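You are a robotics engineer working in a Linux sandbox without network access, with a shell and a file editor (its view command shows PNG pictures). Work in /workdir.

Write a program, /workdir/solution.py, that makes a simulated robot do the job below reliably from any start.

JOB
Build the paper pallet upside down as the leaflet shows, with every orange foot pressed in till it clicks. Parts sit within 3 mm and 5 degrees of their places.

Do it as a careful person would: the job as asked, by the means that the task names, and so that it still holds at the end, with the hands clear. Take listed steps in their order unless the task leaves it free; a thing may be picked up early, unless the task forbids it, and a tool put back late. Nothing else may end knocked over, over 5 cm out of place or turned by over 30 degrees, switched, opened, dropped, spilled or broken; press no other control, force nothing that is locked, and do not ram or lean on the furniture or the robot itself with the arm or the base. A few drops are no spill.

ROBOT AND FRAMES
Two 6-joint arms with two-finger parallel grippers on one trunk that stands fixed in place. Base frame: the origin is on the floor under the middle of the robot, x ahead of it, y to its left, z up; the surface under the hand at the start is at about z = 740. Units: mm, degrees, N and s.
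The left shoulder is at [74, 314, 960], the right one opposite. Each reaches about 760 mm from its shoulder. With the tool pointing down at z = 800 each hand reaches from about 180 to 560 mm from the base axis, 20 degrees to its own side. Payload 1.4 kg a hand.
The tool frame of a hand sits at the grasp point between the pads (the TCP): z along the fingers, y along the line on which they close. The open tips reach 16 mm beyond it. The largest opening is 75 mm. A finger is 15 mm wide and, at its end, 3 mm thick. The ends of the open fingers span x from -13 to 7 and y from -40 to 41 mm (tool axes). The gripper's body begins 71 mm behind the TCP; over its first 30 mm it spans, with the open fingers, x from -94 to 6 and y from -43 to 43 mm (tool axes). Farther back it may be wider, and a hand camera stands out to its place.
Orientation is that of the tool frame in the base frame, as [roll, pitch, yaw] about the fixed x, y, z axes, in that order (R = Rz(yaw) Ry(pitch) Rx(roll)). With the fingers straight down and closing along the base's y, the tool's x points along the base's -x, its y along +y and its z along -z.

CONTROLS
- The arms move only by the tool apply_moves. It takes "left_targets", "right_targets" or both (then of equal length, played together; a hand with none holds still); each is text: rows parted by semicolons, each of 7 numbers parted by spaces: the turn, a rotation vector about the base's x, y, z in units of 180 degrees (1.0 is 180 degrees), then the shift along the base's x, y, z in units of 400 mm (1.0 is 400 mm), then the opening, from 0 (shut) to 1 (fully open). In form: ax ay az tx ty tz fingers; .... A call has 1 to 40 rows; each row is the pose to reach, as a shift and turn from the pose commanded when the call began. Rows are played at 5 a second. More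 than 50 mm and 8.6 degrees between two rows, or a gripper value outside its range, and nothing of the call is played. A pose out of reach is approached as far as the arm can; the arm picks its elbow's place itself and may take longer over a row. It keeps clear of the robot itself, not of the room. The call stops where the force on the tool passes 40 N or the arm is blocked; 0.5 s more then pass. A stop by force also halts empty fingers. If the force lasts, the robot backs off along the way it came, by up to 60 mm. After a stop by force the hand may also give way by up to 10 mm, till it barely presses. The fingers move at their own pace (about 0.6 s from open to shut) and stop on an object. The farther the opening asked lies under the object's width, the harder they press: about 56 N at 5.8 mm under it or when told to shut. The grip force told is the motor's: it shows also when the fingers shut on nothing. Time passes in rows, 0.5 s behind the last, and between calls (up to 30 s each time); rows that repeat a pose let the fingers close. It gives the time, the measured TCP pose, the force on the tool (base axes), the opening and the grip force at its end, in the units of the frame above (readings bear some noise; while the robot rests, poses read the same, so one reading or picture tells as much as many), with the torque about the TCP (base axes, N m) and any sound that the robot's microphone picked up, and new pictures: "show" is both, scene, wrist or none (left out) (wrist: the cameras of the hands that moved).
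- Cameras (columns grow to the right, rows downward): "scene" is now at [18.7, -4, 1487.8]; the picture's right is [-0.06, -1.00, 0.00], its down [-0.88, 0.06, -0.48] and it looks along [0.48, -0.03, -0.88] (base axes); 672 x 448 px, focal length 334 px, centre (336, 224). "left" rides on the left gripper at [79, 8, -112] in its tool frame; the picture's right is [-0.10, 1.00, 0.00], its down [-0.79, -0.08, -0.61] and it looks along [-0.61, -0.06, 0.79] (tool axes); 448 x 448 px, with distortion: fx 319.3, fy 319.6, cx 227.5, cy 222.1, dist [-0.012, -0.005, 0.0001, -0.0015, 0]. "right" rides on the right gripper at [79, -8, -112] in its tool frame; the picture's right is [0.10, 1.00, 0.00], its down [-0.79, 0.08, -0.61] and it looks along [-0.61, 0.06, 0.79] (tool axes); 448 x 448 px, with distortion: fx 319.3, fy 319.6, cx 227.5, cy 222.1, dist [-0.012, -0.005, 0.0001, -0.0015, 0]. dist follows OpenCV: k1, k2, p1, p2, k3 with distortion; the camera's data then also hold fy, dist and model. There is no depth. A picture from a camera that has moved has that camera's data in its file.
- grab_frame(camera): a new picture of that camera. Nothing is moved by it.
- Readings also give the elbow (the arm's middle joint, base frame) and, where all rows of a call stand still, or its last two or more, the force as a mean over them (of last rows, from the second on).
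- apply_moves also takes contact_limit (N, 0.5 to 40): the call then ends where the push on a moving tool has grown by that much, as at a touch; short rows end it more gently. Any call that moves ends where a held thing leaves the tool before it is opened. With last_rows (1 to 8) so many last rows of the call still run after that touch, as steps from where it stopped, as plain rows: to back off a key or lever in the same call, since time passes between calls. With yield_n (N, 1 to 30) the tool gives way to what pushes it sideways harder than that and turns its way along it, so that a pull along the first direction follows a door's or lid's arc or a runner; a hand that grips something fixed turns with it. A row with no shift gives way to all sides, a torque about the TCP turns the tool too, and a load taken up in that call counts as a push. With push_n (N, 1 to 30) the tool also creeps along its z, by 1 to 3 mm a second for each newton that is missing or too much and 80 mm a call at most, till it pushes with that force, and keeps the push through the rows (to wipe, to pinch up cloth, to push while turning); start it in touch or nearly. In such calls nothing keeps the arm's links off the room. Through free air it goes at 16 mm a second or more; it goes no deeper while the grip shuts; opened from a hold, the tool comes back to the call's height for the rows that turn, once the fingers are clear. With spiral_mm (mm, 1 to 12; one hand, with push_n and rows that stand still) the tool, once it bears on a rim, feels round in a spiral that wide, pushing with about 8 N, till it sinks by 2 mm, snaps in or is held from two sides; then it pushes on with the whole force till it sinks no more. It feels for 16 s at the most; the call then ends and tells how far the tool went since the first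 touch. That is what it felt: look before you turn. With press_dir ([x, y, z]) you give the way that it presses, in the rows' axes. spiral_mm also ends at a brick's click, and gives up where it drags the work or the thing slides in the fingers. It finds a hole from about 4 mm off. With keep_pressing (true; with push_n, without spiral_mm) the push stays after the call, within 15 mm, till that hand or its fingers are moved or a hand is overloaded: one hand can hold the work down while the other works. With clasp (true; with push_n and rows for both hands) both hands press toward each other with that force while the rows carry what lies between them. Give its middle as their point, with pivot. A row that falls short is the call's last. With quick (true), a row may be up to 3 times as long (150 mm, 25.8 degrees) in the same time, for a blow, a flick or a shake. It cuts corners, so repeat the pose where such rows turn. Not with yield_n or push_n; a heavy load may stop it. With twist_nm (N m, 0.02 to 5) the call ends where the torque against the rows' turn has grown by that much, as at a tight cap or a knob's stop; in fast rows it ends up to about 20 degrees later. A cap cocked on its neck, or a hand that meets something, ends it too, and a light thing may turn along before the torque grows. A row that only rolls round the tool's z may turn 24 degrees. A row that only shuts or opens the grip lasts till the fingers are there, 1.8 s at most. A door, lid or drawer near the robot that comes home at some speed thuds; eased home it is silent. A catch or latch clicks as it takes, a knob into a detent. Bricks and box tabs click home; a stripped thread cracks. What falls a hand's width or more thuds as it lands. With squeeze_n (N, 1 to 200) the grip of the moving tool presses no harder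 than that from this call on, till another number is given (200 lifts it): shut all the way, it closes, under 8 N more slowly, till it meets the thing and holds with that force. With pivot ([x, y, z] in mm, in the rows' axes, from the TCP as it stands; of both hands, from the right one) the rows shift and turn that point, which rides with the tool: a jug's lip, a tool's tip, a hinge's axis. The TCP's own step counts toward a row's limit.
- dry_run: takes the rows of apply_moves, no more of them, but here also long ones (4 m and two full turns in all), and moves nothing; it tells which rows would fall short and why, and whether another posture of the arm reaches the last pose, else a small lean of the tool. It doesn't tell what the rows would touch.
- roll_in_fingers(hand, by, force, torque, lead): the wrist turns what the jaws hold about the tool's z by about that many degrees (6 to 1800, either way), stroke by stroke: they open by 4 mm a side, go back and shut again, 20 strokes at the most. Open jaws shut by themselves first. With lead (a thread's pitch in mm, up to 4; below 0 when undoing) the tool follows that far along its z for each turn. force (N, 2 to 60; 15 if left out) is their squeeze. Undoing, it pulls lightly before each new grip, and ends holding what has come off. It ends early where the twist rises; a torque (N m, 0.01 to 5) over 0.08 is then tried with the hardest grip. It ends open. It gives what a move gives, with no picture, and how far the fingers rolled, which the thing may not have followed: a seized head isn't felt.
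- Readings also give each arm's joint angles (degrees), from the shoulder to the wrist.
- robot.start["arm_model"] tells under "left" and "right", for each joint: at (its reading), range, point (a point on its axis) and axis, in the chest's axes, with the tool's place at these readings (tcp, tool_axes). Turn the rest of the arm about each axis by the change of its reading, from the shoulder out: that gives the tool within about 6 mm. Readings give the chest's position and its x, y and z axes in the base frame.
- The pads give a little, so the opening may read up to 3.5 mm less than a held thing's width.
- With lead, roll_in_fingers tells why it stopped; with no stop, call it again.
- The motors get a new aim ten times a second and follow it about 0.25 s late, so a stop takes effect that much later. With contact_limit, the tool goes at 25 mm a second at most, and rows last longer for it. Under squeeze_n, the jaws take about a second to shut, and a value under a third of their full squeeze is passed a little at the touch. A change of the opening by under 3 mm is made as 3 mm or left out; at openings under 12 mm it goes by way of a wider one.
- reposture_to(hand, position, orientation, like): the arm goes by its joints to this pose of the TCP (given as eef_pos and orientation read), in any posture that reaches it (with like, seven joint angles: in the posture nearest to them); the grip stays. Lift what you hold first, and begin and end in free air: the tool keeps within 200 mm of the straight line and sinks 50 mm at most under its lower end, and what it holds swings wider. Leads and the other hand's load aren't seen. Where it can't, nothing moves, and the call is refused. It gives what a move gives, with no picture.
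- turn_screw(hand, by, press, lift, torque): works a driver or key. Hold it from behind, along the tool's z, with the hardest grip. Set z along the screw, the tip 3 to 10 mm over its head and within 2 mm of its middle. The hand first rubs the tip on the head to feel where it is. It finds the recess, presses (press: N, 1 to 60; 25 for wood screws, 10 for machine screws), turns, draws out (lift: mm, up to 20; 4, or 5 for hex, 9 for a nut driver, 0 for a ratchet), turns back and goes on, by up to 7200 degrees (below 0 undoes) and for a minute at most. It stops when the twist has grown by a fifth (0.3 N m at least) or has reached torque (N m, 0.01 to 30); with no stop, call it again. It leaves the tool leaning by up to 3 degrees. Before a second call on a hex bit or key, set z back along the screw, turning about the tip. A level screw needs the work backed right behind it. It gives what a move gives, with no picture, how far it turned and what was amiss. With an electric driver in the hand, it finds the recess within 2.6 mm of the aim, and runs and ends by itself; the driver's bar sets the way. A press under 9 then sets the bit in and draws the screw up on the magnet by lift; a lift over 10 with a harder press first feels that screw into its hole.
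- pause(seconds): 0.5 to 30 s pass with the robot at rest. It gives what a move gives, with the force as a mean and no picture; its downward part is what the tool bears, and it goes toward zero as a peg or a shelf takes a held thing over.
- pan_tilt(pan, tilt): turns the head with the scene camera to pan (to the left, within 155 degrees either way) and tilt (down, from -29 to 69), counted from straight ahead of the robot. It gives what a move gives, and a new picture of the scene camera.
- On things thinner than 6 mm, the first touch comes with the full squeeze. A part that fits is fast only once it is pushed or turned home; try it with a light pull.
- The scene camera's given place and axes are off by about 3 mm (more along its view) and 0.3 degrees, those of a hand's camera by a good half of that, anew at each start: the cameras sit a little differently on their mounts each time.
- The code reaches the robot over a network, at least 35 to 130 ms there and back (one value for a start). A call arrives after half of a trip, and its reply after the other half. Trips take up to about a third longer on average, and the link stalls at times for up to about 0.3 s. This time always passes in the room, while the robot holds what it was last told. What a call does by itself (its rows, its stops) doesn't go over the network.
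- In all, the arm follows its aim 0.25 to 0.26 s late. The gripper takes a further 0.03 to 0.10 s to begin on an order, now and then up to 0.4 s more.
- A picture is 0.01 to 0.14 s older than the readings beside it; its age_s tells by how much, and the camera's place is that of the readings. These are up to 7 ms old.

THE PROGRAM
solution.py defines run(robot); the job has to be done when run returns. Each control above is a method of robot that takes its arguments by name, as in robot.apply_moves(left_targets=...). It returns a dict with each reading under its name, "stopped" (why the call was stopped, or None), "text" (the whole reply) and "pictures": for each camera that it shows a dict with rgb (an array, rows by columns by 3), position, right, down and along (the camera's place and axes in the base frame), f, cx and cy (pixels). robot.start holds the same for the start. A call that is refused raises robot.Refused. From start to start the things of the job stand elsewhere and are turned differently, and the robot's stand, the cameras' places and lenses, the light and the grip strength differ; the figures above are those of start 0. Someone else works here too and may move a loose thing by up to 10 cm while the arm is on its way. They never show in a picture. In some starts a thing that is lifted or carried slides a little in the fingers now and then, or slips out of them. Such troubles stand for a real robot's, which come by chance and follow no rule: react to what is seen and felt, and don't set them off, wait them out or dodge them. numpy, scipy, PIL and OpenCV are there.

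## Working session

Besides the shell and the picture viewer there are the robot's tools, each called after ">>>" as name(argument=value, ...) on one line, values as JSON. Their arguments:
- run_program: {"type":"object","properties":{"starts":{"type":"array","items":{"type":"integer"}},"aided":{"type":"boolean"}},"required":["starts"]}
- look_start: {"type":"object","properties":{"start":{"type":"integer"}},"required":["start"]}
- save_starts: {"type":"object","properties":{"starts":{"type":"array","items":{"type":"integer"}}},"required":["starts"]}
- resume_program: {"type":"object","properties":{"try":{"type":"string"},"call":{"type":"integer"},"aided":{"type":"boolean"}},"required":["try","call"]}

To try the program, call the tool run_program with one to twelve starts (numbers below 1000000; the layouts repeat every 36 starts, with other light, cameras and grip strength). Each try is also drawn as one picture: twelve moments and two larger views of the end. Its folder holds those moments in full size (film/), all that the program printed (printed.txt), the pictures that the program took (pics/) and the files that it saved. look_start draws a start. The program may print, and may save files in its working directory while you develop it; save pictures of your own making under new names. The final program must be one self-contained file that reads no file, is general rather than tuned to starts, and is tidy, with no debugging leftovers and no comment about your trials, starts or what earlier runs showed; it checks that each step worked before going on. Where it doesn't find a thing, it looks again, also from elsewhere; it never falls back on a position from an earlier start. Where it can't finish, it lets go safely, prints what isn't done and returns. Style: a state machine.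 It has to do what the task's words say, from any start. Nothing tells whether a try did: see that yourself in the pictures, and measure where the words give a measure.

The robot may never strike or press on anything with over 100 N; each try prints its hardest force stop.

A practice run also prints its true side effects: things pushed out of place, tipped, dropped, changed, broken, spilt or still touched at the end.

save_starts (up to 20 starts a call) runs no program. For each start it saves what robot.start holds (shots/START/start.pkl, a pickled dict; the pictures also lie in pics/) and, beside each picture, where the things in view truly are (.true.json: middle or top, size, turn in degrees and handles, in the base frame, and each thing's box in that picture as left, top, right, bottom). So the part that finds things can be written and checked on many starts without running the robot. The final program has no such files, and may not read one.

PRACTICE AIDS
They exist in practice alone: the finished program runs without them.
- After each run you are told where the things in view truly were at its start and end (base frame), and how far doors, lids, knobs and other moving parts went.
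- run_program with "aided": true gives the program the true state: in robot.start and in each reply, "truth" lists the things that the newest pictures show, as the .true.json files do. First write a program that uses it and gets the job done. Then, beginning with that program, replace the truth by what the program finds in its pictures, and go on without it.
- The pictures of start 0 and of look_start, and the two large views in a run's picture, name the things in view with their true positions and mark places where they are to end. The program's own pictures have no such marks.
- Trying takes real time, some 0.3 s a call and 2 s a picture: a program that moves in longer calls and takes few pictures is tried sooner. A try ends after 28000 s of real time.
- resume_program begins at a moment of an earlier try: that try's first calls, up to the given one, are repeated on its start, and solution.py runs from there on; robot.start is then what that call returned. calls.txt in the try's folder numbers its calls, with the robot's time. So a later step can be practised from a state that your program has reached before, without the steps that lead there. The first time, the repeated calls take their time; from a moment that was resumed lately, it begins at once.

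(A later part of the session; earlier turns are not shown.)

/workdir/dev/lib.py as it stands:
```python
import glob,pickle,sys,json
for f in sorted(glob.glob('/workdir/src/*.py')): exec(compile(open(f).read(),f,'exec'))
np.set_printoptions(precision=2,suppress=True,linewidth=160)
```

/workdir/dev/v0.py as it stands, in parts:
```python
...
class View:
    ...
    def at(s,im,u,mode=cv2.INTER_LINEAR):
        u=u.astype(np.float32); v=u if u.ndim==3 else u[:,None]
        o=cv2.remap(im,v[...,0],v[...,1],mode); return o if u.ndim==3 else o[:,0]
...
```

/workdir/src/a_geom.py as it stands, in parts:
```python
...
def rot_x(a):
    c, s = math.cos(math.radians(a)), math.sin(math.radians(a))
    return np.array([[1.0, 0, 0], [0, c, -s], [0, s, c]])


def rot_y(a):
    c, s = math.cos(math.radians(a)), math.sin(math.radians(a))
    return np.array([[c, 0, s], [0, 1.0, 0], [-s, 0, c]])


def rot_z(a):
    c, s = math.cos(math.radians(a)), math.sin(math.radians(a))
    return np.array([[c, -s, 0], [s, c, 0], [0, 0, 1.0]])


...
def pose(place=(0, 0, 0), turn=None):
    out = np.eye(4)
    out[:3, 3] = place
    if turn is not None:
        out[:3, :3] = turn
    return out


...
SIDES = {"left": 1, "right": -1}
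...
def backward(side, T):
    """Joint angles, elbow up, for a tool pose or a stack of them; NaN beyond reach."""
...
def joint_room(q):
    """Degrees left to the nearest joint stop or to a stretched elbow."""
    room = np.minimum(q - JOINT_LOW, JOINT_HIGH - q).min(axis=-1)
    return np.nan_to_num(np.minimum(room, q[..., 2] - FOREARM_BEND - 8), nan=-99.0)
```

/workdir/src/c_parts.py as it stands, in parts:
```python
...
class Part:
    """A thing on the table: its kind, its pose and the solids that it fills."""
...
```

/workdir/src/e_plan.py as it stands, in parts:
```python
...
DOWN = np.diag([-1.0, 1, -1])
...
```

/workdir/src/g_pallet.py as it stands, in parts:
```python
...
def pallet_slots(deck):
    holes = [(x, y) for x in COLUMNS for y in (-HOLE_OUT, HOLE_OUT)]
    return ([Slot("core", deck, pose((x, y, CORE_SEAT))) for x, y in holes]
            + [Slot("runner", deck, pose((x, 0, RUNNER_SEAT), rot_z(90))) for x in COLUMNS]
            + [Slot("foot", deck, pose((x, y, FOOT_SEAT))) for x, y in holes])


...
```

```bash
cat /tmp/p_a.txt /tmp/p_b.txt
```

```text
0 11s 13 cL0:0.1 cL-8:0.2 cL-32:0.5 cL-32:0.5 cL-40:0.9 cR-48:1.1 rR-45:1.6 rR-18:0.9 rR-18:0.9 fL-12:1.2 fL-48:2.4 fL-66^:3.7 fR-6:1.1 STUCK foot [(775.0, 420.0, -127), (776.0, 261.0, -132), (672.0, 462.0, -43)]
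1 2s 5 cL0:0.1 cL-8:0.1 cL-24:0.3 cL-24:0.5 cL-40:1.0 STUCK core [(833.0, 318.0, 0)]
2 41s 20 cL0:0.1 cL0:0.1 cL-16:0.2 cL-16:0.3 cL-32:0.7 cL-48:1.1 rR-18^:2.5 rL-18:0.9 rR-27:1.0 rR-18:0.9 fL48^:2.4 fL-6:1.1 fL-66^:2.6 fR-6:1.2 fL-66^:3.7 fL-12:1.1 fL-96~:2.6 fL-48:2.4 fL-111~:5.5 fL-48:2.7 STUCK foot [(660.0, 257.0, 94)]
3 51s 23 cL0:0.1 cL0:0.1 cL-8:0.1 cL-16:0.2 cL-24:0.3 cL-40:0.8 rL-45:1.5 rR-45:1.5 rR-18:0.9 fL42^:2.3 fL-6:1.1 fL-84~:3.3 fL-42:2.4 fL-93~:4.3 fL-48:2.6 fL-111~:5.0 fL36^:2.2 fL-12:1.2 fL-66^:2.7 fL-12:1.3 fL-129~:5.1 fL-66^:2.7 fR-30:1.7
4 19s 16 cL0:0.1 cL-8:0.2 cL-24:0.5 cL-32:0.6 cL-40:0.9 cL-48^:2.1 cR-32:0.5 rR-45:1.8 rR-27:1.0 rR-18:0.9 fL-48:2.8 fL-72:4.0 fL66^:2.8 fL-6:1.3 fL36^:2.1 fL-30:1.8 STUCK foot [(675.0, 157.0, -94), (695.0, 260.0, 43)]
5 60s 22 cL0:0.1 cL-8:0.1 cL-16:0.2 cR-24:0.4 cL-32:0.7 cL32:1.6 rR-18:0.9 rR-18:0.9 rR-18:0.9 fL60^:2.5 fL-6:1.2 fL54^:2.8 fL-12:1.4 fL66^:3.0 fL-12:1.4 fL-72^:3.2 fR-12:1.2 fL66^:3.7 fR-30:1.6 fL-102~:5.8 fL-48^:2.5 fR-12:1.3
6 38s 18 cL0:0.1 cL0:0.1 cL-8:0.2 cL-24:0.4 cL-24:0.4 cR-48:1.1 rR-27:1.1 rR-18:0.9 rR-18:0.9 fL-48:2.5 fL-42:3.6 fL42^:2.3 fL-6:1.2 fL66^:4.0 fL-6:1.2 fL-96~:3.8 fL-48^:2.4 fR-6:1.2 STUCK foot [(638.0, 396.0, 93)]
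7 42s 20 cL0:0.1 cL-16:0.2 cL-24:0.3 cR-24:0.3 cR-32:0.6 cL-40:0.8 rR-27:1.0 rR-18:0.9 rR-18:0.9 fL-12:1.3 fL36:2.8 fL36^:2.1 fL-24:1.5 fL-72^:3.5 fR-6:1.2 fL-102~:2.7 fL-48:2.5 fL-120~:5.2 fL-54^:2.7 fR-18:1.4
8 24s 17 cL0:0.1 cR-8:0.2 cL-16:0.2 cL-32:0.7 cL-48:1.2 cL-48^:2.0 cR-32:0.6 rR-45:2.2 rR-27:1.0 rR-18:0.9 fL-72:4.1 fL36^:2.2 fL-18:1.5 fL72^:3.7 fL-36:2.0 fL-90~:2.4 fL-66:3.0 STUCK foot [(712.0, 322.0, 90), (731.0, 108.0, 0)]
9 39s 19 cL0:0.0 cL0:0.1 cL-8:0.2 cL-24:0.4 cL-32:0.5 cR-48:1.8 rR-36:1.2 rR-18:0.9 rR-18:0.9 fL-42:3.0 fL-48:3.8 fL36^:2.2 fL-6:1.1 fL54^:2.5 fL-6:1.2 fL-72^:3.5 fR-18:1.3 fL-72^:3.6 fR-12:1.3
10 2s 5 cL0:0.1 cL-8:0.1 cL-24:0.4 cL-32:0.5 cL-40:0.8 STUCK core [(785.0, 303.0, 0)]
11 38s 21 cL0:0.1 cL-8:0.1 cL-16:0.2 cL-24:0.4 cL-24:0.6 cR-56:1.8 rR-36:1.2 rR-18:0.9 rR-18:0.9 fL48^:2.3 fL-6:1.2 fL48^:2.5 fL-6:1.2 fL-66^:3.0 fL-18:1.3 fL-66^:3.3 fR-6:1.2 fL-72^:4.2 fR-18:1.3 fL-111~:5.0 fL-48:2.6
12 39s 20 cL0:0.1 cL0:0.1 cL-8:0.2 cL-16:0.2 cL-16:0.2 cL-32:1.4 rR-18^:2.5 rL-18:0.9 rR-27:1.0 rR-18:0.9 fL48^:2.6 fL0:1.1 fL36^:3.4 fL-6:1.3 fL66^:3.0 fL-12:1.3 fL60^:4.2 fL-18:1.3 fL-96~:2.6 fL-48:2.4 STUCK foot [(624.0, 95.0, 128)]
13 40s 19 cL0:0.1 cL-8:0.1 cR-16:0.2 cL-24:0.4 cL-48:1.1 cL-56^:3.4 cR-24:0.3 rR-45:1.7 rR-18:0.9 rR-18:0.9 fL60^:3.9 fL-6:1.2 fL-102~:2.8 fL-48:2.3 fL-93~:4.3 fL-48:2.6 fL36:3.1 fL-120~:5.2 fL-48:2.8 STUCK foot [(697.0, 224.0, -116)]
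18 18s 17 cL-8:0.1 cL-24:0.3 cL-40:0.8 cR-40:0.8 cL-48:1.2 cL-56:1.7 rR-36:1.4 rR-18:0.9 rR-18:0.9 fL-54:2.4 fL-72:3.2 fL30^:3.2 fR-36:1.9 fL-72^:4.1 fR-12:1.3 fL-96~:3.9 fL-48:2.6 STUCK foot [(772.0, 205.0, -12)]
19 37s 19 cL0:0.1 cL-16:0.2 cR-24:0.4 cL-32:0.5 cL-48:1.1 cL-48^:2.0 cR-24:0.3 rR-27:1.2 rR-18:0.9 rR-27:1.0 fL-24:1.6 fL36:3.3 fL36^:2.2 fL-30:1.7 fL42^:2.6 fR-24:1.5 fL-120~:5.2 fL-54^:2.7 fR-6:1.3 STUCK foot [(764.0, 356.0, -24)]
20 36s 16 cL0:0.1 cL-8:0.1 cL0:0.2 cL-24:0.4 cR16:1.3 cR-48:1.7 rR-18:0.9 rR-18:0.9 rR-18:0.9 fL30:3.7 fL-48:2.5 fR30:3.9 fL48^:2.3 fL-6:1.3 fL-84~:2.4 fL-42:2.4 STUCK foot [(670.0, 374.0, 92)]
21 40s 20 cL0:0.1 cL-8:0.1 cL-16:0.2 cR8:0.4 cL-32:0.5 cL-56:1.7 rR-18:0.9 rR-18:0.9 rR-18:0.9 fL-48:3.2 fL36^:2.1 fL-6:1.2 fL36^:2.1 fL-12:1.4 fL-66^:2.8 fL-12:1.4 fL-60^:2.9 fR0:1.1 fL30^:3.1 fR-30:1.8
22 68s 23 cL0:0.1 cL0:0.1 cL-16:0.2 cL-24:0.3 cL-24:0.4 cL-48:1.1 rR-36:1.3 rR-18:0.9 rR-18:0.9 fL36^:2.1 fL0:1.1 fL42^:2.2 fL-6:1.3 fL36^:3.3 fL-12:1.4 fL90~:2.4 fL-42:2.4 fL-96~:2.6 fL-48^:2.4 fR-6:1.2 fL120~:3.9 fL-48^:2.4 fR-12:1.3
23 4s 6 cL0:0.1 cL-8:0.1 cL-8:0.2 cL-24:0.4 cL-32:0.6 cR-32:0.6 STUCK runner [(404.0, -495.0, 0), (418.0, -379.0, 0), (541.0, -297.0, 0)]
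24 4s 6 cL0:0.1 cL-8:0.1 cL-16:0.3 cL-32:0.6 cL-40:0.8 cR-40:0.9 STUCK runner [(447.0, -555.0, 0), (396.0, -382.0, 0), (463.0, -292.0, 0)]
25 50s 21 cL0:0.0 cL0:0.1 cL-8:0.1 cL-16:0.2 cL-16:0.3 cL48:2.8 rR-45:1.8 rR-18:0.9 rR-18:0.9 fL30:4.0 fL48^:2.4 fL-12:1.3 fL-60^:2.4 fL-12:1.3 fL42^:3.5 fL-18:1.4 fL-90~:2.6 fL-48:2.8 fL-96~:2.7 fL-48^:2.1 fL-18:1.6
26 46s 20 cL0:0.1 cR0:0.1 cL-16:0.2 cL-24:0.4 cR-32:0.6 cL-48:1.1 rR-18:1.0 rR-18:0.9 rR-27:1.0 fL-48:2.4 fL36:2.9 fL36^:2.2 fL-6:1.2 fL-78^:5.3 fR-12:1.3 fR60^:3.9 fR-12:1.3 fL-111~:5.0 fR36^:2.3 fR-18:1.4
27 6s 8 cL0:0.1 cL-8:0.1 cR-24:0.4 cL16:0.4 cL-24:0.8 cL32:1.6 rR-27:1.2 rR-18:0.9 STUCK runner [(350.0, -415.0, 0)]
28 25s 17 cL0:0.1 cL-8:0.1 cL-24:0.3 cL-24:0.4 cL-32:0.7 cL-56:1.6 rR-18^:2.5 rL-27:1.0 rR-27:1.0 rR-18:0.9 fL-48:2.7 fL36:4.3 fL-42:3.3 fL66^:3.4 fL-12:1.3 fL-90~:2.5 fL-48:2.4 STUCK foot [(691.0, 207.0, 19)]
29 50s 22 cL0:0.1 cL-8:0.1 cL-16:0.3 cR-24:0.4 cL-32:0.6 cL-32:0.9 rR-27:1.0 rR-18:1.0 rR-18:0.9 fL36^:2.3 fL-6:1.1 fL48^:2.4 fL-12:1.3 fL36^:2.6 fL-24:1.5 fL-72^:4.2 fR-12:1.2 fL-84~:2.5 fL-48:2.4 fL-102~:4.7 fL-48^:2.6 fR-12:1.2
30 3s 5 cL0:0.1 cL0:0.1 cL-16:0.2 cL-24:0.4 cL-32:0.5 STUCK core [(752.0, 344.0, 0)]
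31 25s 17 cL0:0.1 cL0:0.1 cL-16:0.2 cL-24:0.4 cL-32:0.7 cL-56:2.0 rR-36:1.4 rR-18:0.9 rR-18:0.9 fL-12:1.2 fL36:3.0 fL-42:2.7 fL36:4.0 fL-72^:3.2 fL-18:1.4 fL-66^:2.8 fR-18:1.3
32 26s 17 cL0:0.1 cL-8:0.2 cL-24:0.4 cL-32:0.6 cL-40:0.8 cL-40^:1.7 cR-24:0.3 rR-45:1.6 rR-18:0.9 rR-18:0.9 fL-48:2.2 fL-48:2.7 fL36:3.1 fL54^:2.4 fL-30:1.8 fL-120~:5.2 fL-48:2.9 STUCK foot [(694.0, -2.0, -177)]
33 21s 15 cL0:0.1 cL0:0.1 cL-16:0.2 cL-16:0.2 cL-24:0.5 cL-48:1.1 rR-18^:2.5 rL-18:0.9 rR-27:1.0 rR-18:0.9 fL36:3.0 fL-66^:2.8 fL-12:1.3 fL-108~:3.2 fL-48:2.4 STUCK foot [(696.0, 349.0, 80), (680.0, 222.0, -103), (698.0, 436.0, -89)]
```

```bash
cd /workdir && kill -- -$(cat /tmp/bash_jobs.1000/0b224dd89a8a/pid); cat > dev/p3.py <<'E'
exec(open('/workdir/dev/lib.py').read())
D=pickle.load(open('data/scenes.pkl','rb'))
for s in range(36):
    t=[t for t in D[s]['truth'] if 'deck' in t['name']][0]; deck=Part('deck',pose(t['centre'],rot_z(t['yaw']))); out=[]
    for sl in pallet_slots(deck)[6:9]:
        best=None
        for roll in range(0,50,3):
            T=np.array([sl.at@pose((al,0,0),rot_z(f)@rot_x(r)@rot_y(l)@DOWN)@pose((0,0,-8)) for al in (-120,-75,0,75,120) for f in (0,180) for r in (-roll,roll) for l in range(-54,55,9)])
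            ok=[joint_room(backward(h,T)).reshape(5,-1).max(1)>3 for h in SIDES]; ok=ok[0]|ok[1]
            if best is None and ok.any(): best=[roll]
            if ok[1:4].any(): best.append(roll); break
        out.append((sl.at[:2,3].round().tolist(),best))
    if any(b!=[0,0] for _,b in out) or abs(math.cos(math.radians(t['yaw'])))>.5: print(s,t['centre'],t['yaw'],out)
E
python dev/p3.py; cat /tmp/p_a.txt /tmp/p_b.txt | grep -E '^(14|15|16|17|34|35) '
```

```text
15 [452.0, -13.0, 750.0] 5.0 [([293.0, -27.0], [0, 0]), ([452.0, -13.0], [0, 0]), ([611.0, 1.0], [0, 0])]
17 [447.0, 52.0, 750.0] -5.0 [([288.0, 66.0], [0, 0]), ([447.0, 52.0], [0, 0]), ([606.0, 38.0], [0, 0])]
23 [453.0, 0.0, 750.0] 177.0 [([613.0, -8.0], [0, 0]), ([453.0, 0.0], [0, 0]), ([293.0, 8.0], [0, 0])]
24 [442.0, -54.0, 750.0] -177.0 [([602.0, -46.0], [0, 0]), ([442.0, -54.0], [0, 0]), ([282.0, -62.0], [0, 0])]
27 [375.0, -87.0, 750.0] 176.0 [([535.0, -98.0], [0, 0]), ([375.0, -87.0], [0, 0]), ([215.0, -76.0], [0, 0])]
14 28s 16 cL0:0.1 cR-8:0.1 cL-16:0.2 cL-32:0.5 cL-48:1.1 cR-56:2.4 rR-36:1.2 rR-18:0.9 rR-45:1.5 fL-48:2.4 fL-78^:4.5 fR-6:1.1 fL-96~:2.6 fL-48:2.4 fL-120~:5.2 fL-48:2.7 STUCK foot [(687.0, 303.0, -87), (767.0, 380.0, 100)]
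15 3s 6 cL0:0.1 cL-8:0.1 cL-16:0.2 cL-32:0.5 cL-32:0.6 cR-56:1.9 STUCK runner [(414.0, -542.0, 0), (425.0, -389.0, 0), (406.0, -303.0, 0)]
16 47s 20 cL0:0.1 cL-8:0.1 cL-24:0.3 cL-24:0.5 cL-40:0.8 cL-56:2.8 rR-45:2.2 rR-27:1.0 rR-18:0.9 fL-12:1.2 fL36:3.0 fL-102~:2.7 fL-48:2.6 fL-108~:3.3 fL-48:2.7 fL-111~:5.0 fL-48:2.7 fL-129~:5.4 fL-60^:2.5 fR-36:1.8
17 5s 7 cL0:0.1 cL0:0.1 cL-8:0.1 cL-16:0.3 cL-32:0.5 cL8^:1.1 cR-32:0.5 STUCK runner [(471.0, -508.0, 0), (469.0, -334.0, 0), (464.0, -171.0, 0)]
34 24s 16 cL0:0.1 cL0:0.1 cL-16:0.2 cL-16:0.2 cL-24:0.4 cL-40:1.0 rR-45:2.1 rR-18:0.9 rR-18:0.9 fL-12:1.2 fL36^:2.1 fL0:1.1 fL-66^:2.8 fL-18:1.3 fL90~:3.7 fL-48:2.5 STUCK foot [(629.0, 30.0, -11), (744.0, 419.0, 75)]
35 22s 16 cL0:0.1 cL0:0.1 cL-8:0.2 cL-16:0.3 cL-24:0.4 cL-40:0.8 rL-45:1.5 rR-45:1.5 rR-18:0.9 fL36^:2.2 fL-6:1.2 fL60^:2.5 fL-6:1.2 fL-60^:3.5 fR-12:1.3 fL-48:3.3 STUCK foot [(674.0, 300.0, 180), (562.0, 640.0, -41)]bash: kill: (-2991) - No such process
```

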